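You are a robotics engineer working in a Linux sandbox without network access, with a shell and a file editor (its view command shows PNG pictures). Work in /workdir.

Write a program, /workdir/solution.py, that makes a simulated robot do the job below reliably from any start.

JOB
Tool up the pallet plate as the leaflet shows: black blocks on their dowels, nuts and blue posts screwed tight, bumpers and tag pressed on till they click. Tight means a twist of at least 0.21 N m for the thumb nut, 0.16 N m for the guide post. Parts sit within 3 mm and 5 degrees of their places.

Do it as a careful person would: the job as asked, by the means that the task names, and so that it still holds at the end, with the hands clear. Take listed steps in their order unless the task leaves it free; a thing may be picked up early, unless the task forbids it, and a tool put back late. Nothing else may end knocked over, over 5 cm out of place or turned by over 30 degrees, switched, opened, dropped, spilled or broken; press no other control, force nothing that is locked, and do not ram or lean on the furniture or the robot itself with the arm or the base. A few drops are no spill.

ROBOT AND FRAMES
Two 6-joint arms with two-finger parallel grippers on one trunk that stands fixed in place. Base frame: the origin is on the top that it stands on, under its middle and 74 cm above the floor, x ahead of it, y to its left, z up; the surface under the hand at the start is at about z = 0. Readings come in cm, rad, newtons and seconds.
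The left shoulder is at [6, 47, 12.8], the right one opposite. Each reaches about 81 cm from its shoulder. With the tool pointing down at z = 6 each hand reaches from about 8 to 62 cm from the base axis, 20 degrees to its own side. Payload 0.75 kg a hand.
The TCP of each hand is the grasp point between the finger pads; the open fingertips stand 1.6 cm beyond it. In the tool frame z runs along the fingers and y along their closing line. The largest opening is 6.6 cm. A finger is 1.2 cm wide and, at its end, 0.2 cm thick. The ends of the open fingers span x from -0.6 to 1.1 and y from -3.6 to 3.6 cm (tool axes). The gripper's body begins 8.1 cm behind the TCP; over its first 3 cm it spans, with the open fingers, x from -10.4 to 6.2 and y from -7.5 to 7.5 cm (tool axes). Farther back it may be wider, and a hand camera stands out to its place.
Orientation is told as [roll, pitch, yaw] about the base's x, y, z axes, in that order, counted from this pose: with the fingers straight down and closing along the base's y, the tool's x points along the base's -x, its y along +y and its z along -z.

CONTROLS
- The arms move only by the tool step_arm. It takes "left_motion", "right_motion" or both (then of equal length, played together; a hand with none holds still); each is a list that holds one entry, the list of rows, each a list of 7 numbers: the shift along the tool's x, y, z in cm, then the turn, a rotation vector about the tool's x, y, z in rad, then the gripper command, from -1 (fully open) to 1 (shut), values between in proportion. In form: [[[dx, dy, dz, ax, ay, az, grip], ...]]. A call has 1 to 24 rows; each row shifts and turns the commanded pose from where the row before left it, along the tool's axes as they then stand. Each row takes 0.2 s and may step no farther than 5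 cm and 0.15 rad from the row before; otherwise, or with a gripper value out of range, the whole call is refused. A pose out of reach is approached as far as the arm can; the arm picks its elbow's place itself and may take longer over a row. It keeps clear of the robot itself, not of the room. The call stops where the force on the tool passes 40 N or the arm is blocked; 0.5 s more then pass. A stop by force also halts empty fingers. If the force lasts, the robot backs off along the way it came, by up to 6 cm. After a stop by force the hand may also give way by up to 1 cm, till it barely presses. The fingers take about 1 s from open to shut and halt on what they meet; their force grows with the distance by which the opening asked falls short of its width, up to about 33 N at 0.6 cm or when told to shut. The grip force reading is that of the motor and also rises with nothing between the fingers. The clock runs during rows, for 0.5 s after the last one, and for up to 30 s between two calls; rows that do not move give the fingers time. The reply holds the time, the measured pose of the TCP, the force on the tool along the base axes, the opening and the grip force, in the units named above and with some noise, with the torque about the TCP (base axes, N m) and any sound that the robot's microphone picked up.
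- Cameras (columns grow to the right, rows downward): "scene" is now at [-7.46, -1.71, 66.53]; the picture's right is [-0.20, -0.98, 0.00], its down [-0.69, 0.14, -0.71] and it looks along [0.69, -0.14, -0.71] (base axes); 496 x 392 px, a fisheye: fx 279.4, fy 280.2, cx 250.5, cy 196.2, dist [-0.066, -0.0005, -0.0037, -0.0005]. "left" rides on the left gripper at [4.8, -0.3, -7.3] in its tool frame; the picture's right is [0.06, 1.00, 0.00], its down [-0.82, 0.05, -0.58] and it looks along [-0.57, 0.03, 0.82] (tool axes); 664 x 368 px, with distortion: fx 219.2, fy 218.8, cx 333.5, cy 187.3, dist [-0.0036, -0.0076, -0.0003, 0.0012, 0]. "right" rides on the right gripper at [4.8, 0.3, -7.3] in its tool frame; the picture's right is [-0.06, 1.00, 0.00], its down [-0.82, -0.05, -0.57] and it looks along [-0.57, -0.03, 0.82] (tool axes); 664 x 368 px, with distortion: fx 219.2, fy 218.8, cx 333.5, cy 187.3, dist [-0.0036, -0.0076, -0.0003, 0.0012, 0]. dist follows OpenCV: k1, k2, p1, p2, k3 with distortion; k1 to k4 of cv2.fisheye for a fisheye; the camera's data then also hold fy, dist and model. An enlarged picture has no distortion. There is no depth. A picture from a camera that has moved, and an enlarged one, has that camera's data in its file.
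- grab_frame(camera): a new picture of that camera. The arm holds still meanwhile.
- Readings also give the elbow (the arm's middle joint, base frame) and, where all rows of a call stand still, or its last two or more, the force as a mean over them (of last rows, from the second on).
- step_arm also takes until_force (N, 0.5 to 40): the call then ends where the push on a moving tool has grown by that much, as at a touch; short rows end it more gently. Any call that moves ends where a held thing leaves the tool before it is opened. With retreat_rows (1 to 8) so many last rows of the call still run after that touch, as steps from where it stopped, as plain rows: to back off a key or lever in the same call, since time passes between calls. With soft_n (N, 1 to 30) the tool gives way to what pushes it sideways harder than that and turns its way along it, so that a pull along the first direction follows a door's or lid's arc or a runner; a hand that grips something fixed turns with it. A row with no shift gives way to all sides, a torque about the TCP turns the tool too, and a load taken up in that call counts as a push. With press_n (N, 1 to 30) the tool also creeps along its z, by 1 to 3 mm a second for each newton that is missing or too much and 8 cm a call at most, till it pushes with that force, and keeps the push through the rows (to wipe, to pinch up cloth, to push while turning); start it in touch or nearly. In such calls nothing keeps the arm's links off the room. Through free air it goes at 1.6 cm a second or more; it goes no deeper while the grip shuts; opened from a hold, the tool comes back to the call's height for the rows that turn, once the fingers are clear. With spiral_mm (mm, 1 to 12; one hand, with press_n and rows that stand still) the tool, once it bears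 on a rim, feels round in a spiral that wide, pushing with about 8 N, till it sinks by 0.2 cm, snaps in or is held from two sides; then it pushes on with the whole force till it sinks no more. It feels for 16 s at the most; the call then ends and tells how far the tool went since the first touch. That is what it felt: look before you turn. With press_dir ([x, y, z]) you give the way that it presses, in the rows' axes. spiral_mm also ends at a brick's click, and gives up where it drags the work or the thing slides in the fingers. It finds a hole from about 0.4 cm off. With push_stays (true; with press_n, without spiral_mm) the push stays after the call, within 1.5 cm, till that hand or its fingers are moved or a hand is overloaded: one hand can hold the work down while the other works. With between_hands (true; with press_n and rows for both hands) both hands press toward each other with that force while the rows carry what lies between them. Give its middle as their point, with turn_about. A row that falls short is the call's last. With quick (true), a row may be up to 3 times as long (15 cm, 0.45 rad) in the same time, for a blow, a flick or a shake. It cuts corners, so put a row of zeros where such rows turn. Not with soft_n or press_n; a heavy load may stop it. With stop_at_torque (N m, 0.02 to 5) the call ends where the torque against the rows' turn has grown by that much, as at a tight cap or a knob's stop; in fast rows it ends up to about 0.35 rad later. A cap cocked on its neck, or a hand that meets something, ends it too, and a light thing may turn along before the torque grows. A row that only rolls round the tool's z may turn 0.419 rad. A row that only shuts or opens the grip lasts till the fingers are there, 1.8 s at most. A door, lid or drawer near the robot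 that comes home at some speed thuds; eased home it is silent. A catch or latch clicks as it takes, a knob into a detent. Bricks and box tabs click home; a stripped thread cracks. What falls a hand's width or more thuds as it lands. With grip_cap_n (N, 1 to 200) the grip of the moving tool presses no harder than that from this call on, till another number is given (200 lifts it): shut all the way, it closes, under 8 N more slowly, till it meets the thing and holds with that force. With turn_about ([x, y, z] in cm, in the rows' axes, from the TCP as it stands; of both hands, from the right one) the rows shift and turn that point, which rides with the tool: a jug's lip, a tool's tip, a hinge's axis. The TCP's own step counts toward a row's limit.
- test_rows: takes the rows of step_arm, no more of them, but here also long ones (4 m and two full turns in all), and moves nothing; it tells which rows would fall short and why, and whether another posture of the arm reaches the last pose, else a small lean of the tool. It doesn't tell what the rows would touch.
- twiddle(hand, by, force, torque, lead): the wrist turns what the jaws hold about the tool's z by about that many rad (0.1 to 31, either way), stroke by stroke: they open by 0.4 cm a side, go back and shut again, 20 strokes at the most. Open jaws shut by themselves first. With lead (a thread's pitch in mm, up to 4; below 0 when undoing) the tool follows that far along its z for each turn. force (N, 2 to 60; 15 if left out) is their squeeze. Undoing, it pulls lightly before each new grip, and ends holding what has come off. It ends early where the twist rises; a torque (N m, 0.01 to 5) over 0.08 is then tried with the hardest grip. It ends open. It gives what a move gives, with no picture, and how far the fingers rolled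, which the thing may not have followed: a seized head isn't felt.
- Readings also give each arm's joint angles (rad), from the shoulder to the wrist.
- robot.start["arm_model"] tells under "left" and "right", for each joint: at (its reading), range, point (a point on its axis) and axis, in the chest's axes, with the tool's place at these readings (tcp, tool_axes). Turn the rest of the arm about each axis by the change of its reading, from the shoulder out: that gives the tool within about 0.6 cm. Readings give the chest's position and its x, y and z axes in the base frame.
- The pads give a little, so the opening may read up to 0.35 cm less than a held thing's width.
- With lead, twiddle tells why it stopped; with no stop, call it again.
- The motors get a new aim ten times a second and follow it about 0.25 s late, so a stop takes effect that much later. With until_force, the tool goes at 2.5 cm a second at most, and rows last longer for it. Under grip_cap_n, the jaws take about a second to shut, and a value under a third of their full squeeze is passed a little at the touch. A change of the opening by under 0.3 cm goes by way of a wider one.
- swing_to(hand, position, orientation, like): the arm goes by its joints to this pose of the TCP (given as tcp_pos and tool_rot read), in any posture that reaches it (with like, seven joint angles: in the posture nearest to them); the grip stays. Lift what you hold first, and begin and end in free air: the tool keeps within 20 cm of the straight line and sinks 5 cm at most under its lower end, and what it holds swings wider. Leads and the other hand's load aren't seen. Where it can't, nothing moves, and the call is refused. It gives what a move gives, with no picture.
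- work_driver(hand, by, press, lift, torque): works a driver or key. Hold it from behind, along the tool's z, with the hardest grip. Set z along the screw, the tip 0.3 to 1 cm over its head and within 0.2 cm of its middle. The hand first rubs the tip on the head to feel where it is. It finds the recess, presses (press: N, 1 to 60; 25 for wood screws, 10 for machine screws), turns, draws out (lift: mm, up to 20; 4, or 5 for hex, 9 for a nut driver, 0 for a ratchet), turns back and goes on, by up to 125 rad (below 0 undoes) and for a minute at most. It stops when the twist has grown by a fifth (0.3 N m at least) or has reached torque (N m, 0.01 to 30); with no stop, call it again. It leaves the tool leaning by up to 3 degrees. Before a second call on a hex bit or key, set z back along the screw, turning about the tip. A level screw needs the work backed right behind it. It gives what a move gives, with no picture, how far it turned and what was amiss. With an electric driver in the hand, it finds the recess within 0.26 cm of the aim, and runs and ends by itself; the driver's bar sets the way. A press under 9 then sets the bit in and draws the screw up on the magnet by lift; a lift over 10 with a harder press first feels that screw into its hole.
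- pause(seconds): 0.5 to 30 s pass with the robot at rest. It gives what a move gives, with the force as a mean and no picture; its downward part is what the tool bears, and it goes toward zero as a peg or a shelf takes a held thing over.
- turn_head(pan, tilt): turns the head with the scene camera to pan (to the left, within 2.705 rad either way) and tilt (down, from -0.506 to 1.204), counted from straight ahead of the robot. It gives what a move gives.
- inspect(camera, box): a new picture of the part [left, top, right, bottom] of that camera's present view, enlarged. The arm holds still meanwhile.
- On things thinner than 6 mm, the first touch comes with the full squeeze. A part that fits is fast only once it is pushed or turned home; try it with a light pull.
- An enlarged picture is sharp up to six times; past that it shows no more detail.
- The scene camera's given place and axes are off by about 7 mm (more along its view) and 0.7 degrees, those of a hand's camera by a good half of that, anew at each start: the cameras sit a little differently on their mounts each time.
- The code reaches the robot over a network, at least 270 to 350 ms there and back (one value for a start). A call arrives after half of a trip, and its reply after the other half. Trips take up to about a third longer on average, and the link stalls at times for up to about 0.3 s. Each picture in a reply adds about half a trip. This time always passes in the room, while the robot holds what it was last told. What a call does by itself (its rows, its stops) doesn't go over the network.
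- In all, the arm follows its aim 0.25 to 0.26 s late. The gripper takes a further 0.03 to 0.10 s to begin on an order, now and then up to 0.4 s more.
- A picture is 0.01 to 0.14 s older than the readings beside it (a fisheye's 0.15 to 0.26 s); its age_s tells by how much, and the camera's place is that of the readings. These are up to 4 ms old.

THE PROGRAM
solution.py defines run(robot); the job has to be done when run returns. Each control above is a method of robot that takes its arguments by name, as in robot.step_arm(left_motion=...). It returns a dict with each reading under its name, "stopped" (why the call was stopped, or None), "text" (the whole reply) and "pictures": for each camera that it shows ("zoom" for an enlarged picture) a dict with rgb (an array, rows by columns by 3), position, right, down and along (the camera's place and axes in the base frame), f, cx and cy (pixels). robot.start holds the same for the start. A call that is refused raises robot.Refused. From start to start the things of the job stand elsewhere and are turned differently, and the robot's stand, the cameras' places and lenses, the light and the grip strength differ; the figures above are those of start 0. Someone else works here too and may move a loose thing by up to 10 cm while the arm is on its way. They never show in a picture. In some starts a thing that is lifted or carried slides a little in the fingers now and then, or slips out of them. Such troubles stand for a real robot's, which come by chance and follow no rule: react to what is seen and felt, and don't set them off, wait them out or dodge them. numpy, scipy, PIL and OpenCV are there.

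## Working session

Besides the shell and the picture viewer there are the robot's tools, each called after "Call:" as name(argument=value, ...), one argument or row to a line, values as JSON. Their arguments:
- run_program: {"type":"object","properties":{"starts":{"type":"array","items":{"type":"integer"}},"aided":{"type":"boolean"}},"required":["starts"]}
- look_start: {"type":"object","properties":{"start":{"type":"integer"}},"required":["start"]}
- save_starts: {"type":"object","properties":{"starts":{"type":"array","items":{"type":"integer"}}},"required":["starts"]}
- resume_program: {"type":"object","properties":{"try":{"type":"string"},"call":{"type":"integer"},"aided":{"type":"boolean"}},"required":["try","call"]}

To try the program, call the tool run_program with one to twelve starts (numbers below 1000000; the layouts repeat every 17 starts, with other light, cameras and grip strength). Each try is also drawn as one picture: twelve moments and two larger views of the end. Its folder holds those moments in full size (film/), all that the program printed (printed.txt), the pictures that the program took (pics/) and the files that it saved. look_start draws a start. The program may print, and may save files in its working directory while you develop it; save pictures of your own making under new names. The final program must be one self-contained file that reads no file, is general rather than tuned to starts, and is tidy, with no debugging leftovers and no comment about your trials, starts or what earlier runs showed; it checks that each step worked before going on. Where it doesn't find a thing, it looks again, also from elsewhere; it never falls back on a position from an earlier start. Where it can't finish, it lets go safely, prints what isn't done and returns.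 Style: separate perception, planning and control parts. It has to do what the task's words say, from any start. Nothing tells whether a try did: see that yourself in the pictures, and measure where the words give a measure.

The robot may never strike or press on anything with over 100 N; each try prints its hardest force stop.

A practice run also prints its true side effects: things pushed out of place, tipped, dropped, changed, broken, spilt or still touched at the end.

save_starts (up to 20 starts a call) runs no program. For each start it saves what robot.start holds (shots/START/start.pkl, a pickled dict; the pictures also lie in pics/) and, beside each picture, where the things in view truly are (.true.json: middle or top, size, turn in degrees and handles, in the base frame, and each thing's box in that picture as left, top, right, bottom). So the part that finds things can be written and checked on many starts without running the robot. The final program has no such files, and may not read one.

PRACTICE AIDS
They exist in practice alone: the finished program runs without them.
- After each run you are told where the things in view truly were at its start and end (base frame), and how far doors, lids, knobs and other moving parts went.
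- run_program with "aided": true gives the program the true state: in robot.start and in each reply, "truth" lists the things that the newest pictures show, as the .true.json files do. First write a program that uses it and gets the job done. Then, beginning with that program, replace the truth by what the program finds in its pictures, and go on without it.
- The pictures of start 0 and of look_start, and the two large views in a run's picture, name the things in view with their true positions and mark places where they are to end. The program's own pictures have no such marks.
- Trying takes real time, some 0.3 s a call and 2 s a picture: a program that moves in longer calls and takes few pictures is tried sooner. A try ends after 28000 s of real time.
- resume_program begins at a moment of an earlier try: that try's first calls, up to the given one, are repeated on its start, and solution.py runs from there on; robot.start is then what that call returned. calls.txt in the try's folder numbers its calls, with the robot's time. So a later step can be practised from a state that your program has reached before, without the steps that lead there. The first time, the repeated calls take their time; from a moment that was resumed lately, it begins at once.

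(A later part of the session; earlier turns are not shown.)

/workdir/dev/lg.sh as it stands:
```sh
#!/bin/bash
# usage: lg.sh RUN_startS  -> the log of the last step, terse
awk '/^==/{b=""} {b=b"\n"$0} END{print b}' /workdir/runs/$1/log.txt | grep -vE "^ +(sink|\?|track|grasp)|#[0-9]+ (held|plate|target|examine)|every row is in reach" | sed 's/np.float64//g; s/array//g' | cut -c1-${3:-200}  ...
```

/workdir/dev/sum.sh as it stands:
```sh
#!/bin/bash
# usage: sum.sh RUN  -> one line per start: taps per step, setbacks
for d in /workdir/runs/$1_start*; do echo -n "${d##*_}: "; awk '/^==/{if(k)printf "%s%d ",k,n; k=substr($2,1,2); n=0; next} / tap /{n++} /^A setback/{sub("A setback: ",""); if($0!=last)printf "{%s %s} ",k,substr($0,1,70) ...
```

Call:
run_program(
  starts=[38,4,21,5,29,25,28,1,9,2],
  aided=true,
)

```text
start 38: the program ran to its end; ended at 1528 s after 833 calls; force stops 0; side effects: none; picture: runs/029_start38/film.png
truly, at the start (base frame, cm): long nest bar middle [22.1, 35.2, 1.1], turned 0.0 degrees; locating pin middle [47.2, 40.0, 2.2], turned 149.0 degrees; low stop block middle [9.7, -1.4, 1.8], turned -167.0 degrees; short nest bar middle [23.5, 51.2, 1.1], turned -122.0 degrees; locating pin middle [47.6, 35.7, 2.2], turned -56.0 degrees; low stop block middle [17.0, -21.6, 1.8], turned 55.0 degrees; tall rest block middle [26.2, -39.0, 4.8], turned 92.0 degrees; thumb nut middle [43.2, 25.5, 0.8], turned -156.0 degrees; thumb nut middle [33.1, 54.6, 0.8], turned 135.0 degrees; guide post middle [37.5, -20.4, 7.7], turned -90.0 degrees; guide post middle [37.5, -27.6, 7.7], turned -90.0 degrees; corner bumper middle [44.2, -32.9, 1.0], turned 93.0 degrees; corner bumper middle [20.0, -31.9, 1.0], turned -138.0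 degrees; corner bumper middle [24.6, -26.2, 1.0], turned 126.0 degrees; corner bumper middle [11.9, -36.5, 1.0], turned -12.0 degrees; data tag middle [42.1, 50.7, 0.6], turned 29.0 degrees
truly, at the end (base frame, cm): long nest bar middle [29.5, 17.2, 2.3], turned -90.0 degrees; locating pin middle [33.9, 9.8, 4.0], turned 164.0 degrees; low stop block middle [21.9, -5.5, 3.0], turned -90.0 degrees; short nest bar middle [29.5, 9.8, 2.3], turned -90.0 degrees; locating pin middle [24.0, 17.2, 4.0], turned -60.0 degrees; low stop block middle [37.1, -5.5, 3.0], turned 90.0 degrees; tall rest block middle [29.5, -7.5, 6.0], turned 0.0 degrees; thumb nut middle [29.5, 9.8, 4.1], turned 126.0 degrees; thumb nut middle [29.5, 17.2, 4.1], turned 51.0 degrees; guide post middle [26.2, 1.5, 8.1], turned 20.0 degrees; guide post middle [32.8, 1.5, 8.1], turned -117.0 degrees; corner bumper middle [21.1, 22.4, 2.2], turned -174.0 degrees; corner bumper middle [37.9, -12.4, 2.2], turned 158.0 degrees; corner bumper middle [37.9, 22.4, 2.2], turned 170.0 degrees; corner bumper middle [21.1, -12.4, 2.2], turned 92.0 degrees; data tag middle [21.6, 5.3, 1.8], turned -150.0 degrees

start 4: the program ran to its end; ended at 1741 s after 932 calls; force stops 0; side effects: none; picture: runs/029_start4/film.png
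truly, at the start (base frame, cm): long nest bar middle [22.1, 35.2, 1.1], turned 0.0 degrees; low stop block middle [9.7, -1.4, 1.8], turned -167.0 degrees; short nest bar middle [23.4, 51.2, 1.1], turned -121.0 degrees; locating pin middle [47.6, 35.7, 2.2], turned -56.0 degrees; low stop block middle [17.0, -21.6, 1.8], turned 55.0 degrees; tall rest block middle [26.3, -38.9, 4.8], turned 92.0 degrees; thumb nut middle [43.2, 25.5, 0.8], turned -156.0 degrees; thumb nut middle [33.0, 54.6, 0.8], turned 135.0 degrees; guide post middle [37.5, -20.4, 7.7], turned -90.0 degrees; guide post middle [37.5, -27.6, 7.7], turned -90.0 degrees; corner bumper middle [44.2, -32.9, 1.0], turned 93.0 degrees; corner bumper middle [20.0, -31.9, 1.0], turned -138.0 degrees; corner bumper middle [24.7, -26.2, 1.0], turned 126.0 degrees; corner bumper middle [11.9, -36.5, 1.0], turned -12.0 degrees; data tag middle [42.1, 50.7, 0.6], turned 29.0 degrees; leaflet middle [56.5, -3.4, 13.3], turned -84.0 degrees
truly, at the end (base frame, cm): long nest bar middle [29.5, 17.2, 2.3], turned -90.0 degrees; locating pin middle [33.9, 9.8, 4.0], turned 165.0 degrees; low stop block middle [21.9, -5.5, 3.0], turned -90.0 degrees; short nest bar middle [29.5, 9.8, 2.3], turned -90.0 degrees; locating pin middle [24.0, 17.2, 4.0], turned -68.0 degrees; low stop block middle [37.1, -5.5, 3.0], turned 90.0 degrees; tall rest block middle [29.5, -7.5, 6.0], turned 0.0 degrees; thumb nut middle [29.5, 9.8, 4.1], turned 151.0 degrees; thumb nut middle [29.5, 17.2, 4.1], turned 22.0 degrees; guide post middle [26.2, 1.5, 8.1], turned 22.0 degrees; guide post middle [32.8, 1.5, 8.1], turned -109.0 degrees; corner bumper middle [37.9, -12.4, 2.2], turned 153.0 degrees; corner bumper middle [21.1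, 22.4, 2.2], turned 45.0 degrees; corner bumper middle [37.9, 22.4, 2.2], turned 65.0 degrees; corner bumper middle [21.1, -12.4, 2.2], turned 93.0 degrees; data tag middle [21.6, 5.3, 1.8], turned -149.0 degrees

start 21: the program ran to its end; ended at 1596 s after 860 calls; force stops 0; side effects: none; picture: runs/029_start21/film.png
truly, at the start (base frame, cm): long nest bar middle [22.1, 35.2, 1.1], turned 0.0 degrees; low stop block middle [9.7, -1.4, 1.8], turned -167.0 degrees; short nest bar middle [23.4, 51.2, 1.1], turned -121.0 degrees; locating pin middle [47.6, 35.7, 2.2], turned -56.0 degrees; low stop block middle [17.0, -21.6, 1.8], turned 55.0 degrees; tall rest block middle [26.3, -38.9, 4.8], turned 92.0 degrees; thumb nut middle [43.2, 25.5, 0.8], turned -156.0 degrees; thumb nut middle [33.0, 54.6, 0.8], turned 135.0 degrees; guide post middle [37.5, -20.4, 7.7], turned -90.0 degrees; guide post middle [37.5, -27.6, 7.7], turned -90.0 degrees; corner bumper middle [44.2, -32.9, 1.0], turned 93.0 degrees; corner bumper middle [20.0, -31.9, 1.0], turned -138.0 degrees; corner bumper middle [24.7, -26.2, 1.0], turned 126.0 degrees; corner bumper middle [11.9, -36.5, 1.0], turned -12.0 degrees; data tag middle [42.1, 50.7, 0.6], turned 29.0 degrees; leaflet middle [56.5, -3.4, 13.3], turned -84.0 degrees
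truly, at the end (base frame, cm): long nest bar middle [29.5, 17.2, 2.3], turned -90.0 degrees; low stop block middle [21.9, -5.5, 3.0], turned -90.0 degrees; short nest bar middle [29.5, 9.8, 2.3], turned -90.0 degrees; locating pin middle [24.0, 17.2, 4.0], turned -83.0 degrees; low stop block middle [37.1, -5.5, 3.0], turned 90.0 degrees; tall rest block middle [29.5, -7.5, 6.0], turned 0.0 degrees; thumb nut middle [29.5, 9.8, 4.1], turned -156.0 degrees; thumb nut middle [29.5, 17.2, 4.1], turned 22.0 degrees; guide post middle [26.2, 1.5, 8.1], turned 15.0 degrees; guide post middle [32.8, 1.5, 8.1], turned -114.0 degrees; corner bumper middle [21.1, 22.4, 2.2], turned 14.0 degrees; corner bumper middle [37.9, -12.4, 2.2], turned 149.0 degrees; corner bumper middle [37.9, 22.4, 2.2], turned 64.0 degrees; corner bumper middle [21.1, -12.4, 2.2], turned 108.0 degrees; data tag middle [21.6, 5.3, 1.8], turned -148.0 degrees; stock box middle [66.0, 52.6, 9.0], turned -87.0 degrees

start 5: the program ran to its end; ended at 1435 s after 776 calls; force stops 0; side effects: none; picture: runs/029_start5/film.png
truly, at the start (base frame, cm): long nest bar middle [6.5, 14.7, 1.1], turned 94.0 degrees; locating pin middle [43.4, 17.9, 2.2], turned 127.0 degrees; low stop block middle [10.1, -11.9, 1.8], turned -147.0 degrees; short nest bar middle [16.5, 34.7, 1.1], turned -137.0 degrees; locating pin middle [24.8, 29.9, 2.2], turned -108.0 degrees; low stop block middle [42.3, -9.2, 1.8], turned -10.0 degrees; tall rest block middle [51.8, -34.8, 4.8], turned -71.0 degrees; thumb nut middle [26.4, 48.1, 0.8], turned 75.0 degrees; thumb nut middle [49.4, 44.3, 0.8], turned -61.0 degrees; guide post middle [37.5, -20.4, 7.7], turned -90.0 degrees; guide post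 middle [37.5, -27.6, 7.7], turned -90.0 degrees; corner bumper middle [20.9, -36.4, 1.0], turned 66.0 degrees; corner bumper middle [25.9, -42.4, 1.0], turned 37.0 degrees; corner bumper middle [37.4, -34.5, 1.0], turned -169.0 degrees; corner bumper middle [43.7, -49.3, 1.0], turned 66.0 degrees; data tag middle [47.6, 30.0, 0.6], turned 5.0 degrees
truly, at the end (base frame, cm): long nest bar middle [29.5, 17.2, 2.3], turned -90.0 degrees; locating pin middle [33.9, 9.9, 4.0], turned -98.0 degrees; low stop block middle [37.1, -5.5, 3.0], turned -90.0 degrees; short nest bar middle [29.5, 9.8, 2.3], turned -90.0 degrees; locating pin middle [24.0, 17.2, 4.0], turned -138.0 degrees; low stop block middle [21.9, -5.5, 3.0], turned -90.0 degrees; tall rest block middle [29.5, -7.5, 6.0], turned 0.0 degrees; thumb nut middle [29.5, 17.2, 4.1], turned -36.0 degrees; thumb nut middle [29.5, 9.8, 4.1], turned -67.0 degrees; guide post middle [26.2, 1.5, 8.1], turned -96.0 degrees; guide post middle [32.8, 1.5, 8.1], turned -111.0 degrees; corner bumper middle [37.9, 22.4, 2.2], turned 53.0 degrees; corner bumper middle [37.9, -12.4, 2.2], turned 68.0 degrees; corner bumper middle [21.1, -12.4, 2.2], turned -4.0 degrees; corner bumper middle [21.1, 22.4, 2.2], turned -9.0 degrees; data tag middle [21.6, 5.3, 1.8], turned -176.0 degrees

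start 29: the program ran to its end; ended at 3500 s after 1651 calls; force stops 0; side effects: none; picture: runs/029_start29/film.png
truly, at the start (base frame, cm): long nest bar middle [54.4, 27.2, 1.1], turned -170.0 degrees; locating pin middle [43.2, 6.0, 2.2], turned 58.0 degrees; low stop block middle [22.3, -28.7, 1.8], turned -129.0 degrees; short nest bar middle [24.5, 34.5, 1.1], turned 8.0 degrees; locating pin middle [26.6, 20.2, 2.2], turned -38.0 degrees; low stop block middle [52.9, -41.6, 1.8], turned 163.0 degrees; tall rest block middle [6.7, -8.9, 4.8], turned 157.0 degrees; thumb nut middle [31.6, 19.1, 0.8], turned -162.0 degrees; thumb nut middle [36.9, 43.8, 0.8], turned -174.0 degrees; guide post middle [37.5, -30.4, 7.7], turned -90.0 degrees; guide post middle [37.5, -37.6, 7.7], turned -90.0 degrees; corner bumper middle [17.8, -43.4, 1.0], turned 87.0 degrees; corner bumper middle [20.3, -39.0, 1.0], turned 81.0 degrees; corner bumper middle [26.1, -43.1, 1.0], turned 177.0 degrees; corner bumper middle [43.4, -25.0, 1.0], turned -178.0 degrees; data tag middle [2.6, 10.8, 0.6], turned 66.0 degrees
truly, at the end (base frame, cm): long nest bar middle [29.5, 7.2, 2.3], turned -90.0 degrees; locating pin middle [33.9, -0.2, 4.0], turned -148.0 degrees; low stop block middle [21.9, -15.5, 3.0], turned -90.0 degrees; short nest bar middle [29.5, -0.2, 2.3], turned -90.0 degrees; locating pin middle [24.1, 7.2, 4.0], turned -83.0 degrees; low stop block middle [37.1, -15.5, 3.0], turned -90.0 degrees; tall rest block middle [24.9, -18.5, 5.1], turned 170.0 degrees; thumb nut middle [29.5, -0.2, 4.1], turned 145.0 degrees; thumb nut middle [29.5, 7.2, 4.1], turned 71.0 degrees; guide post middle [37.5, -30.4, 7.7], turned -90.0 degrees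; guide post middle [37.5, -37.6, 7.7], turned -90.0 degrees; corner bumper middle [21.1, -22.4, 2.2], turned -18.0 degrees; corner bumper middle [37.9, 12.4, 2.2], turned 22.0 degrees; corner bumper middle [21.1, 12.4, 2.2], turned -168.0 degrees; corner bumper middle [37.9, -22.4, 2.2], turned 137.0 degrees; data tag middle [21.6, -4.7, 1.8], turned 170.0 degrees

start 25: the program ran to its end; ended at 1672 s after 852 calls; force stops 0; side effects: none; picture: runs/029_start25/film.png
truly, at the start (base frame, cm): long nest bar middle [4.8, 15.0, 1.1], turned -72.0 degrees; locating pin middle [47.1, 10.8, 2.2], turned -6.0 degrees; low stop block middle [37.2, -44.5, 1.8], turned 48.0 degrees; short nest bar middle [43.6, 33.0, 1.1], turned 10.0 degrees; locating pin middle [21.6, 25.8, 2.2], turned -12.0 degrees; low stop block middle [39.9, -33.7, 1.8], turned 44.0 degrees; tall rest block middle [39.1, -23.2, 4.8], turned 95.0 degrees; thumb nut middle [3.5, -9.8, 0.8], turned 29.0 degrees; thumb nut middle [10.9, 35.6, 0.8], turned 23.0 degrees; guide post middle [32.5, -30.4, 7.7], turned -90.0 degrees; guide post middle [32.5, -37.6, 7.7], turned -90.0 degrees; corner bumper middle [20.6, -27.5, 1.0], turned 83.0 degrees; corner bumper middle [39.1, -14.7, 1.0], turned -48.0 degrees; corner bumper middle [30.6, -51.1, 1.0], turned 43.0 degrees; corner bumper middle [5.8, -30.3, 1.0], turned 115.0 degrees; data tag middle [9.9, 25.1, 0.6], turned -132.0 degrees
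truly, at the end (base frame, cm): long nest bar middle [24.5, 7.2, 2.3], turned -90.0 degrees; locating pin middle [28.9, -0.2, 4.0], turned -97.0 degrees; low stop block middle [32.1, -15.5, 3.0], turned -90.0 degrees; short nest bar middle [24.5, -0.2, 2.3], turned -90.0 degrees; locating pin middle [19.0, 7.2, 4.0], turned -41.0 degrees; low stop block middle [16.9, -15.5, 3.0], turned 90.0 degrees; tall rest block middle [24.5, -17.5, 6.0], turned 0.0 degrees; thumb nut middle [24.5, 7.2, 4.1], turned -82.0 degrees; thumb nut middle [24.5, -0.2, 4.1], turned 91.0 degrees; guide post middle [27.8, -8.5, 8.1], turned 6.0 degrees; guide post middle [21.2, -8.5, 8.1], turned 31.0 degrees; corner bumper middle [16.1, 12.4, 2.2], turned -110.0 degrees; corner bumper middle [16.1, -22.4, 2.2], turned 129.0 degrees; corner bumper middle [32.9, 12.4, 2.2], turned 71.0 degrees; corner bumper middle [32.9, -22.4, 2.2], turned 56.0 degrees; data tag middle [16.6, -4.7, 1.8], turned 123.0 degrees

start 28: the program ran to its end; ended at 1350 s after 729 calls; force stops 0; side effects: none; picture: runs/029_start28/film.png
truly, at the start (base frame, cm): long nest bar middle [6.2, 30.3, 1.1], turned 49.0 degrees; locating pin middle [21.6, 51.0, 2.2], turned -143.0 degrees; low stop block middle [14.4, -1.4, 1.8], turned -159.0 degrees; short nest bar middle [32.1, 53.4, 1.1], turned 55.0 degrees; locating pin middle [42.7, 5.2, 2.2], turned -123.0 degrees; low stop block middle [27.9, -47.8, 1.8], turned -140.0 degrees; tall rest block middle [55.8, -29.7, 4.8], turned 47.0 degrees; thumb nut middle [47.5, 34.6, 0.8], turned 142.0 degrees; thumb nut middle [21.0, 45.2, 0.8], turned -20.0 degrees; guide post middle [37.5, -20.4, 7.7], turned -90.0 degrees; guide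 post middle [37.5, -27.6, 7.7], turned -90.0 degrees; corner bumper middle [19.2, -19.6, 1.0], turned -142.0 degrees; corner bumper middle [43.4, -29.8, 1.0], turned 59.0 degrees; corner bumper middle [13.9, -36.7, 1.0], turned 88.0 degrees; corner bumper middle [15.1, -11.7, 1.0], turned -37.0 degrees; data tag middle [29.0, 40.0, 0.6], turned -81.0 degrees
truly, at the end (base frame, cm): long nest bar middle [29.5, 17.2, 2.3], turned -90.0 degrees; locating pin middle [24.0, 17.2, 4.0], turned 108.0 degrees; low stop block middle [21.9, -5.5, 3.0], turned -90.0 degrees; short nest bar middle [29.5, 9.8, 2.3], turned -90.0 degrees; low stop block middle [37.1, -5.5, 3.0], turned -90.0 degrees; tall rest block middle [29.5, -7.5, 6.0], turned 180.0 degrees; thumb nut middle [29.5, 17.2, 4.1], turned 48.0 degrees; thumb nut middle [29.5, 9.8, 4.1], turned -9.0 degrees; guide post middle [26.2, 1.5, 8.1], turned -119.0 degrees; guide post middle [32.8, 1.5, 8.1], turned -116.0 degrees; corner bumper middle [21.1, 22.4, 2.2], turned 126.0 degrees; corner bumper middle [21.1, -12.4, 2.2], turned 73.0 degrees; corner bumper middle [37.9, -12.4, 2.2], turned 47.0 degrees; corner bumper middle [37.9, 22.4, 2.2], turned -44.0 degrees; data tag middle [21.6, 5.3, 1.8], turned 113.0 degrees; stock box middle [66.0, 52.6, 9.0], turned -87.0 degrees

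start 1: the program ran to its end; ended at 1773 s after 948 calls; force stops 0; side effects: none; picture: runs/029_start1/film.png
truly, at the start (base frame, cm): long nest bar middle [19.2, 24.6, 1.1], turned -65.0 degrees; locating pin middle [36.1, 23.2, 2.2], turned -65.0 degrees; low stop block middle [11.9, -18.5, 1.8], turned -125.0 degrees; short nest bar middle [29.4, 37.5, 1.1], turned 148.0 degrees; low stop block middle [29.3, -33.2, 1.8], turned 109.0 degrees; tall rest block middle [20.0, -40.9, 4.8], turned -156.0 degrees; thumb nut middle [11.6, 7.5, 0.8], turned 0.0 degrees; thumb nut middle [51.6, 39.1, 0.8], turned 62.0 degrees; guide post middle [37.5, -25.4, 7.7], turned -90.0 degrees; guide post middle [37.5, -32.6, 7.7], turned -90.0 degrees; corner bumper middle [17.3, -27.5, 1.0], turned -74.0 degrees; corner bumper middle [43.9, -21.0, 1.0], turned 145.0 degrees; corner bumper middle [7.4, -25.5, 1.0], turned -155.0 degrees; corner bumper middle [46.0, -36.6, 1.0], turned 24.0 degrees; data tag middle [19.2, 38.0, 0.6], turned -39.0 degrees; leaflet middle [58.6, 1.4, 13.3], turned -93.0 degrees
truly, at the end (base frame, cm): long nest bar middle [29.5, 12.2, 2.3], turned -90.0 degrees; locating pin middle [33.9, 4.9, 4.0], turned 25.0 degrees; low stop block middle [37.1, -10.5, 3.0], turned -90.0 degrees; short nest bar middle [29.5, 4.9, 2.3], turned -89.0 degrees; low stop block middle [21.9, -10.5, 3.0], turned 90.0 degrees; tall rest block middle [29.5, -12.5, 6.0], turned -180.0 degrees; thumb nut middle [29.5, 4.8, 4.1], turned -3.0 degrees; thumb nut middle [29.5, 12.2, 4.1], turned 67.0 degrees; guide post middle [26.2, -3.5, 8.1], turned -105.0 degrees; guide post middle [32.8, -3.5, 8.1], turned -109.0 degrees; corner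 bumper middle [37.9, 17.4, 2.2], turned -117.0 degrees; corner bumper middle [21.1, -17.4, 2.2], turned 6.0 degrees; corner bumper middle [21.1, 17.4, 2.2], turned 43.0 degrees; corner bumper middle [37.9, -17.4, 2.2], turned 69.0 degrees; data tag middle [21.6, 0.3, 1.8], turned 171.0 degrees; stock box middle [66.0, 47.6, 9.0], turned -87.0 degrees

start 9: the program ran to its end; ended at 1744 s after 873 calls; force stops 0; side effects: none; picture: runs/029_start9/film.png
truly, at the start (base frame, cm): long nest bar middle [40.3, 47.6, 1.1], turned -96.0 degrees; locating pin middle [43.3, 32.4, 2.2], turned 124.0 degrees; low stop block middle [47.2, -30.6, 1.8], turned -73.0 degrees; short nest bar middle [8.1, 30.1, 1.1], turned -73.0 degrees; locating pin middle [46.0, -3.4, 2.2], turned 77.0 degrees; low stop block middle [8.7, -33.9, 1.8], turned 16.0 degrees; tall rest block middle [12.5, -19.6, 4.8], turned -18.0 degrees; thumb nut middle [49.1, 38.6, 0.8], turned 42.0 degrees; thumb nut middle [24.2, 21.3, 0.8], turned 12.0 degrees; guide post middle [37.5, -30.4, 7.7], turned -90.0 degrees; guide post middle [37.5, -37.6, 7.7], turned -90.0 degrees; corner bumper middle [22.8, -34.3, 1.0], turned 142.0 degrees; corner bumper middle [27.9, -57.9, 1.0], turned -176.0 degrees; corner bumper middle [16.2, -38.1, 1.0], turned -42.0 degrees; corner bumper middle [17.9, -30.7, 1.0], turned 50.0 degrees; data tag middle [16.1, 37.9, 0.6], turned -122.0 degrees
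truly, at the end (base frame, cm): long nest bar middle [40.3, 47.6, 1.1], turned -96.0 degrees; locating pin middle [43.3, 32.4, 2.2], turned 124.0 degrees; low stop block middle [47.2, -30.6, 1.8], turned -73.0 degrees; short nest bar middle [8.1, 30.1, 1.1], turned -73.0 degrees; locating pin middle [46.0, -3.4, 2.2], turned 77.0 degrees; low stop block middle [8.7, -33.9, 1.8], turned 16.0 degrees; tall rest block middle [12.5, -19.6, 4.8], turned -18.0 degrees; thumb nut middle [49.1, 38.6, 0.8], turned 42.0 degrees; thumb nut middle [24.2, 21.3, 0.8], turned 12.0 degrees; guide post middle [37.5, -30.4, 7.7], turned -90.0 degrees; guide post middle [37.5, -37.6, 7.7], turned -90.0 degrees; corner bumper middle [22.8, -34.3, 1.0], turned 142.0 degrees; corner bumper middle [27.9, -57.9, 1.0], turned -176.0 degrees; corner bumper middle [16.2, -38.1, 1.0], turned -42.0 degrees; corner bumper middle [17.9, -30.7, 1.0], turned 50.0 degrees; stock box middle [66.0, 42.6, 9.0], turned -87.0 degrees

start 2: the program ran to its end; ended at 1436 s after 751 calls; force stops 0; side effects: none; picture: runs/029_start2/film.png
truly, at the start (base frame, cm): long nest bar middle [21.4, 35.7, 1.1], turned -124.0 degrees; locating pin middle [36.8, 40.8, 2.2], turned 89.0 degrees; low stop block middle [39.0, -44.0, 1.8], turned -88.0 degrees; short nest bar middle [48.0, 41.5, 1.1], turned 81.0 degrees; locating pin middle [2.2, 17.7, 2.2], turned 54.0 degrees; low stop block middle [13.7, -33.7, 1.8], turned 161.0 degrees; tall rest block middle [12.8, -23.6, 4.8], turned -17.0 degrees; thumb nut middle [36.4, 49.2, 0.8], turned 60.0 degrees; thumb nut middle [40.0, 17.9, 0.8], turned -180.0 degrees; guide post middle [32.5, -20.4, 7.7], turned -90.0 degrees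; guide post middle [32.5, -27.6, 7.7], turned -90.0 degrees; corner bumper middle [22.4, -22.3, 1.0], turned 114.0 degrees; corner bumper middle [39.7, -28.3, 1.0], turned 175.0 degrees; corner bumper middle [28.5, -46.4, 1.0], turned -63.0 degrees; corner bumper middle [39.1, -2.1, 1.0], turned -74.0 degrees; data tag middle [23.5, 46.3, 0.6], turned 19.0 degrees
truly, at the end (base frame, cm): long nest bar middle [24.5, 17.2, 2.3], turned -90.0 degrees; locating pin middle [28.9, 9.8, 4.0], turned 13.0 degrees; low stop block middle [32.1, -5.5, 3.0], turned -90.0 degrees; short nest bar middle [24.5, 9.8, 2.3], turned -90.0 degrees; low stop block middle [16.9, -5.5, 3.0], turned -90.0 degrees; tall rest block middle [24.5, -7.5, 6.0], turned 180.0 degrees; thumb nut middle [24.5, 17.2, 4.1], turned -53.0 degrees; thumb nut middle [24.5, 9.8, 4.1], turned -78.0 degrees; guide post middle [21.2, 1.5, 8.1], turned 24.0 degrees; guide post middle [27.8, 1.5, 8.1], turned -119.0 degrees; corner bumper middle [16.1, -12.4, 2.2], turned -124.0 degrees; corner bumper middle [32.9, -12.4, 2.2], turned -155.0 degrees; corner bumper middle [16.1, 22.4, 2.2], turned 161.0 degrees; corner bumper middle [32.9, 22.4, 2.2], turned -105.0 degrees; data tag middle [16.6, 5.3, 1.8], turned -162.0 degrees; stock box middle [61.0, 52.6, 9.0], turned -87.0 degrees
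```

```bash
cd /workdir; dev/sum.sh 029; dev/lg.sh 029_start9 30 200; echo; dev/lg.sh 029_start29 50 200
```

```text
start1: <['bumper']> ta1 bu1 bu1 bu1 {bu it is not where it was seen.} <['bumper']> bu1 lo2 sh1 nu1 {nu it cannot be brought to its seat as it is held.} {nu it has left the fingers.} <['nut']> {nu induced.} nu2 pi1 pi1 lo1 lo1 ta1 po1 po1 | UNDONE [] t 1773.0 cpu 302
start2: ta1 bu1 bu1 bu1 bu1 lo1 sh1 nu1 nu1 pi1 pi1 lo1 lo1 ta1 po1 {po induced.} po1 | UNDONE [] t 1435.5 cpu 236
start21: ta1 bu1 <pop> bu1 bu1 bu1 lo1 sh1 nu1 {nu it cannot be brought to its seat as it is held.} nu1 pi1 pi1 lo1 lo1 ta1 {po a pose is out of reach.} {po induced.} po1 po1 | UNDONE [] t 1595.5 cpu 230
start25: <['low> ta1 {bu it is not where it was seen.} <['bumper']> bu1 bu1 bu1 bu1 lo1 sh1 nu1 {nu induced.} nu1 pi1 pi1 lo1 lo1 ta1 po1 po1 | UNDONE [] t 1672.2 cpu 291
start28: <['bumper']> ta1 bu1 bu1 bu1 bu1 lo1 sh1 nu1 {nu it cannot be brought to its seat as it is held.} nu1 pi1 pi1 lo1 lo1 ta1 po1 po1 | UNDONE [] t 1349.6 cpu 191
start29: ta3 bu1 bu1 bu1 bu1 lo1 sh2 {nu induced.} nu1 nu1 pi1 pi1 lo1 lo1 {ta the arm was stopped in row 1 (right hand): the held thing left the too} <['tall> <['tall> <['tall> <['tall> <['tall> <['tall> {ta it is not to be found.} {.} {.} {.} {.} {.} {.} {.} {.} ta0 | UNDONE ['tall block', 'post', 'post'] t 3500.1 cpu 851
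start38: ta1 bu1 bu1 bu1 bu1 lo1 sh1 nu1 {nu it has left the fingers.} nu1 pi1 pi1 lo1 lo1 ta3 {po induced.} po3 po1 | UNDONE [] t 1527.6 cpu 206
start4: <['low> ta1 bu1 bu1 bu1 bu1 lo1 sh1 nu1 nu1 pi1 pi1 lo1 lo1 ta3 po2 po1 | UNDONE [] t 1741.2 cpu 251
start5: ta1 bu1 bu1 bu1 bu1 lo1 sh1 nu1 nu1 pi1 pi1 lo1 lo1 ta1 po1 po1 | UNDONE [] t 1434.6 cpu 201
start9: {ta it is not where it was seen.} <['tag']> <['tag']> <['tag']> {ta it is not to be found.} {.} {.} {.} {.} {.} {.} {.} {.} ta0 | UNDONE ['tag', 'bumper', 'bumper', 'bumper', 'bumper', 'long bar', 'short bar', 'nut', 'nut', 'pin', 'pin', 'low block', 'low block', 'tall block', 'post', 'post'] t 1744.2 cpu 426

== tag [21.268 -4.751  1.2  ] t 84.2
   fetch tag [((0, 0), ([16.2, 37.6,  0. ]))] 1.06 1.06
  #9 measure tag score 0.91 n 96 moved [0.5 0.4 0.7] [-0.  0. -0.]
   plan left tag [16.5 37.9  0.1] 1.06 1.08 [ 0.38 -0.38  1.91  0.12  0.28 -0.78] barred 0
  #10 measure tag score 0.04 n 138 moved [-16.3  10.7   0.1] [ 0.  0. -0.]
A setback: it is not where it was seen.
   seek ['tag'] [] 99.5
   sought ['tag'] 595.7
   examined short bar [((0, 0), (3.0), 22, (0.11)), ((0, 0), (-0.1), 9, (0.09)), ((0, 0), (-0.2), -14, (0.13)), ((0, 0), (3.1), -30, (0.03)), ((0, 0), (3.0), -76, (0.04))] [42.5 46.8  1.8] 0.38
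   examined pin [((0, 1), (-1.6), -5, (0.08)), ((0, 1), (-1.6), -6, (0.07)), ((0, 1), (1.5), -13, (0.07)), ((0, 1), (-1.7), -24, (0.15)), ((0, 1), (-1.7), -35, (0.15)), ((0, 1), (1.4), -39, (0.14)), (
   seek ['tag'] [] 649.8
   sought ['tag'] 1170.8
   examined short bar [((0, 0), (-0.1), 3, (0.06)), ((0, 0), (-0.2), -15, (0.13)), ((0, 0), (3.0), -18, (0.07)), ((0, 0), (3.0), -19, (0.07)), ((0, 0), (3.0), -45, (0.07))] [42.8 46.7  2. ] 0.49
   examined pin [((0, 1), (-1.5), 31, (0.17)), ((0, 1), (-1.7), -26, (0.06)), ((0, 1), (-1.7), -27, (0.09)), ((0, 1), (-1.7), -30, (0.05)), ((0, 0), (2.1), -42, (0.12)), ((0, 0), (1.6), -46, (0.11)), 
   seek ['tag'] [] 1220.6
   sought ['tag'] 1740.6
A setback: it is not to be found.
A setback: it is not to be found.
A setback: it is not to be found.
A setback: it is not to be found.
A setback: it is not to be found.
A setback: it is not to be found.
A setback: it is not to be found.
A setback: it is not to be found.
A setback: it is not to be found.
UNDONE ['tag', 'bumper', 'bumper', 'bumper', 'bumper', 'long bar', 'short bar', 'nut', 'nut', 'pin', 'pin', 'low block', 'low block', 'tall block', 'post', 'post'] t 1744.2 cpu 426


== tall block [ 28.604 -17.431   1.2  ] t 1153.0
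   fetch tall block [((0, 0), ([ 5.7, -8.8,  0. ]))] 1.17 1.17
  #138 measure tall block score 0.67 n 270 moved [0.1 0.2 0. ] [-0.1  0.1 -0.1]
   plan right tall block [ 5.7 -8.8  0. ] 1.17 1.14 [0.   0.   7.2  0.   0.   3.14] barred 0
  #139 measure tall block score 0.64 n 316 moved [ 1.  -0.2 -1. ] [-0.2 -0.2  0. ]
   [696 step_arm t=1194.3]  stopped in row 1: the held thing left the tool; RESET
A setback: the arm was stopped in row 1 (right hand): the held thing left the tool; the commanded pose is now the measured one.
   examined tall block [((0, 1), (-0.1), -15, (0.1)), ((0, 1), (-0.0), -37, (0.01)), ((0, 1), (-0.0), -46, (0.01)), ((1, 1), (1.5), -67, (0.03)), ((0, 1), (3.1), -85, (0.01)), ((1, 1), (-1.6), -94, (0
   seek ['tall block'] [] 1223.1
   sought [] 1247.8
   examined tall block [((1, 1), (-1.6), 6, (0.08)), ((1, 1), (1.6), -18, (0.12)), ((0, 1), (-1.7), -20, (0.06)), ((1, 1), (1.5), -26, (0.08)), ((0, 1), (1.6), -26, (0.05)), ((1, 1), (-1.7), -37, (0.0
   seek ['tall block'] [] 1272.7
   sought ['tall block'] 1917.2
   examined pin [((0, 1), (-1.6), 17, (0.09)), ((0, 1), (1.6), 4, (0.08)), ((0, 1), (1.6), -2, (0.09)), ((0, 1), (-1.8), -54, (0.08)), ((0, 1), (-1.8), -64, (0.04)), ((0, 1), (1.3), -70, (0.06)), ((0,
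   examined bumper [((0, 0), (0.0), -86, (0.01)), ((0, 0), (-3.1), -86, (0.01))] [20.8 11.2  1.2] 0.0
   examined nut [((0, 1), (3.1), -9, (0.0)), ((0, 1), (3.1), -10, (0.0)), ((0, 1), (3.1), -47, (0.06)), ((0, 0), (0.0), -78, (0.04)), ((0, 0), (0.0), -78, (0.04)), ((0, 1), (-3.1), -85, (0.0)), ((0, 0
   seek ['tall block'] [] 1999.4
   sought [] 2017.1
   examined tall block [((1, 1), (-1.6), 35, (0.11)), ((1, 1), (1.6), 33, (0.12)), ((0, 1), (-1.5), 22, (0.05)), ((0, 1), (1.5), 7, (0.07)), ((1, 1), (1.6), -3, (0.08)), ((0, 1), (1.5), -18, (0.1)), (
   examined pin [((0, 1), (-1.6), 20, (0.08)), ((0, 1), (-1.6), -35, (0.11)), ((0, 1), (-1.3), -47, (0.11)), ((0, 1), (-1.8), -52, (0.09)), ((0, 1), (-1.8), -59, (0.11)), ((0, 1), (1.5), -65, (0.1)), 
   seek ['tall block'] [] 2072.6
   sought ['tall block'] 2688.8
   examined pin [((0, 1), (-1.5), 1, (0.15)), ((0, 1), (-1.6), -29, (0.08)), ((0, 1), (1.6), -29, (0.11)), ((0, 1), (-1.6), -33, (0.08)), ((0, 1), (-1.7), -34, (0.18)), ((0, 1), (1.5), -39, (0.1)), ((
   seek ['tall block'] [] 2714.8
   sought [] 2737.2
   examined tall block [((1, 1), (-1.6), 78, (0.09)), ((1, 1), (1.6), 25, (0.12)), ((1, 1), (1.6), 17, (0.05)), ((0, 1), (-1.5), 14, (0.06)), ((1, 1), (1.6), 3, (0.11)), ((1, 1), (-1.5), -1, (0.08)), 
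   seek ['tall block'] [] 2764.7
   sought ['tall block'] 3411.9
   examined pin [((0, 1), (-1.6), 0, (0.13)), ((0, 1), (0.2), -45, (0.07)), ((0, 1), (-1.6), -51, (0.1)), ((0, 1), (0.2), -55, (0.08)), ((0, 0), (-0.0), -59, (0.1)), ((0, 0), (3.1), -59, (0.1)), ((0, 
   examined bumper [((0, 0), (0.0), -31, (0.03)), ((0, 0), (-3.1), -31, (0.03))] [20.5 12.4  1.1] 0.0
   examined nut [((0, 1), (3.1), -26, (0.0)), ((0, 1), (-0.0), -55, (0.01)), ((0, 1), (3.1), -55, (0.0)), ((0, 1), (3.1), -79, (0.0)), ((0, 0), (-0.0), -80, (0.03)), ((0, 0), (-0.0), -80, (0.03)), ((0
A setback: it is not to be found.
A setback: it is not to be found.
A setback: it is not to be found.
A setback: it is not to be found.
A setback: it is not to be found.
A setback: it is not to be found.
A setback: it is not to be found.
A setback: it is not to be found.
A setback: it is not to be found.
UNDONE ['tall block', 'post', 'post'] t 3500.1 cpu 851
```

```bash
cd /workdir; ls runs/029_start9 | head -30; ls runs/029_start9/film; python3 dev/mont.py view/a.png 2 1 runs/029_start9/fit009.jpg runs/029_start9/fit010.jpg; head -40 runs/029_start9/printed.txt | cut -c1-300; sed -n 1,140p dev/src/42_survey.py
```

```text
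calls.pkl
calls.txt
film
film.png
fit009.jpg
fit010.jpg
fit134.jpg
fit135.jpg
fit136.jpg
fit137.jpg
fit138.jpg
fit139.jpg
fit265.jpg
fit266.jpg
fit267.jpg
fit268.jpg
fit269.jpg
fit270.jpg
log.txt
pics
printed.txt
solution.py
views.pkl
world.pkl
00_0s.png
01_50s.png
02_104s.png
03_170s.png
04_268s.png
05_431s.png
06_602s.png
07_787s.png
08_973s.png
09_1208s.png
10_1489s.png
11_1744s.png


def find_leaflet(view, plate):
    """The pose of the leaflet's sheet, which leans on its stand behind the plate."""
    shape = SHAPES["leaflet"]
    poses = [plate @ upright(x, y, -PLATE_TOP, yaw) @ SHEET
             for x, y, yaw in itertools.product((14, 20), (-9, -3, 3, 9), np.linspace(-0.2, 0.2, 9))]
    fits = [fit_shape([view], shape, pose, np.r_[2, 2, 1, 0.02, 0.02, 0.05], pose_of(pose[:3, 3]), reach=8)
            for _, pose in candidates(view, shape, poses, 5, 4)]
    return max(fits, key=merit)


def tints(view, bench):
    """The kinds of parts that share a colour, each with a picture that is 1 where a pixel has that
    colour, -1 where it has not, and 0 where it cannot be told. Colours count against the grey of
    the bench's pixels. Black may gleam, and steel mirrors anything pale."""
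    image = cv2.GaussianBlur(view.rgb.astype(np.float32), (0, 0), 0.8)
    greys = image[bench[:, 1], bench[:, 0]]
    light = greys.mean(axis=1)
    image /= np.median(greys[light > 0.6 * np.percentile(light, 75)], axis=0) + 1
    red, green, blue = cv2.split(image)
    brightest = np.maximum(np.maximum(red, green), blue)
    warmth, yellowish = (red - blue) / (brightest + 0.1), green - blue > 0.6 * (red - blue)
    pale, glare = np.abs(warmth) < 0.42, (brightest > 1.6) | (view.rgb[..., 0] > 250)
    ground = cv2.medianBlur(np.uint8(np.minimum(100 * brightest, 255)), 61) / 100
    slope = np.sqrt(sum(np.mean(slope ** 2, axis=2) for slope in view.slopes))
    odd = cv2.morphologyEx(np.uint8((slope > 3) | (np.abs(brightest - ground) > 0.15)), cv2.MORPH_CLOSE, np.ones((5, 5)))
    masks = [(("post",), warmth < -0.45, False), (("bumper",), (warmth > 0.42) & ~yellowish, False),
             (("tag", *BARS), (warmth > 0.25) & yellowish, glare),
             (BLOCKS, pale & (brightest < 0.45), False), (BLOCKS, pale & (brightest < 0.72), False),
             (STEEL, pale & (brightest > 0.25) & (odd > 0), pale & (brightest > 0.25))]
    return [(kinds, np.float32(np.where(mask, 1, unsure - 1.0) * (view.blind == 0))) for kinds, mask, unsure in masks]


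def overlay(view, evidence, shape, pose, pixel):
    """Slides a shape's silhouette over a pixel to where it is best filled and framed by the
    evidence. Returns how well, 2 at best, and the shape's pose."""
    corners = view.project(apply(pose, shape.hull))
    span = np.ptp(corners, axis=0)
    zoom, rim = min(1.0, 40 / span.max()), 3
    origin = zoom * corners.min(axis=0) - rim
    inside = np.zeros((zoom * span[::-1] + 2 * rim + 2).astype(int), np.uint8)
    cv2.fillConvexPoly(inside, cv2.convexHull(np.round(zoom * corners - origin).astype(np.int32)), 1)
    frame = cv2.dilate(inside, np.ones((2 * rim + 1,) * 2)) - inside
    pattern = np.float32(inside / inside.sum() - frame / frame.sum())
    last = np.array(inside.shape[::-1]) - 1
    around = cv2.warpAffine(evidence, np.c_[zoom * np.eye(2), last - zoom * pixel], (2 * last + 1).tolist())
    _, score, _, corner = cv2.minMaxLoc(cv2.matchTemplate(around, pattern, cv2.TM_CCORR) - 4.0 * (inside[::-1, ::-1] == 0))
    middle = apply(pose, shape.middle)
    shift = pixel + (corner - last - origin) / zoom
    return score, shifted(pose, view.on_level(view.project(middle) + shift, middle[2]) - middle)


def overlay_standing(view, world, evidence, form, pixel):
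    """How well a part of this form matches the evidence at a pixel, and its pose."""
    shape, period = form.shape, form.handling.period

    def standing(pixel):
        level = world.level(view.on_level(pixel, shape.middle[2] + 1))
        return upright(*view.on_level(pixel, shape.middle[2] + level)[:2], level)

    pose = standing(pixel)
    if form.kind in STEEL:
        poses = [pose @ upright(0, 0, 0, turn) for turn in (turns(0, 48) if period else [0])]
        score, pose = candidates(view, shape, poses, 1.8, 1)[0]
        inside = view.project(apply(pose, 0.7 * shape.hull + 0.3 * shape.middle))
        return 2.0 * (score > 0.26 and np.mean(sample(evidence, inside[None]) < -0.5) < 0.12), pose
    for tried in (turns(0, 20)[:10], (-0.16, -0.08, 0, 0.08, 0.16)) if period else [[0]]:
        cover, pose = best_of(overlay(view, evidence, shape, pose @ upright(0, 0, 0, turn), pixel) for turn in tried)
        pose = standing(view.project(apply(pose, shape.middle))) @ upright(0, 0, 0, yaw_of(pose))
        if cover < 0.6:
            break
    return cover, pose


def convincing(fit, form, cover):
    if form.kind in STEEL:
        return all_round(fit) > 0.27 if form.stance == LYING else fit.score > 0.45 and fit.count > 15
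    return fit.score > 0.9 - 0.28 * cover and fit.count > 15


def identify(view, world, forms, evidence, pixel, found):
    """The parts of these forms that may be what shows at a pixel, each with its merit."""
    options = []
    for form in forms:
        cover, pose = overlay_standing(view, world, evidence, form, pixel)
        middle = apply(pose, form.shape.middle)
        behind = view.on_level(view.project(middle), 0.3)
        alike = [part for part in found if part.kind == form.kind or not form.doubtful]
        if cover > 0.9 and not hidden(view.eye, behind[None], placed(alike))[0]:
            fit = fit_standing(view, form, pose, placed(found), 0.4 * view.focal / np.linalg.norm(middle - view.eye) + 2)
            print('      ?', form.kind, form.stance, pixel, round(cover, 2), round(fit.score, 2), fit.count, fit.pose[:3, 3].round(1))  # dbg
            if convincing(fit, form, cover):
                seen = fit.pose if tilt_of(fit.pose) > 0.04 else upright(*fit.pose[:2, 3], pose[2, 3], yaw_of(fit.pose))
                options.append((merit(fit) * cover, replace(form, pose=seen)))
    return options


def shows_whole(view, part):
    return view.sees(view.project(apply(part.pose, part.shape.hull * (1.15, 1.15, 1))), 1).mean() > 0.95


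def bench_pixels(view, world):
    """A grid of the pixels that show the bench well enough, their places, and their sizes in cm."""
    pixels = np.moveaxis(np.mgrid[3:view.size[0] - 3:3, 3:view.size[1] - 3:3], 0, -1).reshape(-1, 2)
    points = view.on_level(pixels, 0.9)
    scale = np.linalg.norm(points - view.eye, axis=1) / view.focal
    on_bench = view.sees(pixels) & world.on_bench(points) & (scale < 0.17)
    return pixels[on_bench], points[on_bench], scale[on_bench]


def screens(world, kinds, fallen):
    """The things that may be mistaken for loose parts of these kinds, or have none of them on top."""
    things = [thing for thing in world.fixtures if thing.kind not in SLABS or (kinds == STEEL and not fallen)]
    things += [part for part in world.parts if part.mounted and (part.kind in kinds or not fallen)]
    return placed(things) + [(PLATE, world.plate)] * (kinds == STEEL)


def find_parts(view, world):
    """The loose parts that a picture shows on the bench."""
    pixels, points, scale = bench_pixels(view, world)
    mounted, found = [part for part in world.parts if part.mounted], []
    for kinds, evidence in tints(view, pixels) if len(pixels) > 200 else ():
        forms = [form for kind in kinds for form in world.forms(kind)]
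        depths = cv2.distanceTransform(np.uint8(evidence > 0), cv2.DIST_L2, 3)[pixels[:, 1], pixels[:, 0]] * scale
        seeds = np.flatnonzero(depths > 0.4)
        seeds = seeds[np.argsort(-depths[seeds])]
        known = screens(world, kinds, any(form.doubtful for form in forms)) + placed(found)
        seeds = seeds[~hidden(view.eye, points[seeds], known, 0.6)]
        for _ in range(20 if kinds == STEEL else 8):
            if not len(seeds):
                break
            spent = np.linalg.norm(points[seeds] - points[seeds[0]], axis=1) < 2 + depths[seeds[0]]
            options = identify(view, world, forms, evidence, pixels[seeds[0]], mounted + found)
            if option := best_of((worth, part) for worth, part in options if world.credible(part)):
                found.append(option[1])
                spent |= hidden(view.eye, points[seeds], placed(found[-1:]), 0.6)
            seeds = seeds[~spent]
    return [part for part in found if shows_whole(view, part)]
```

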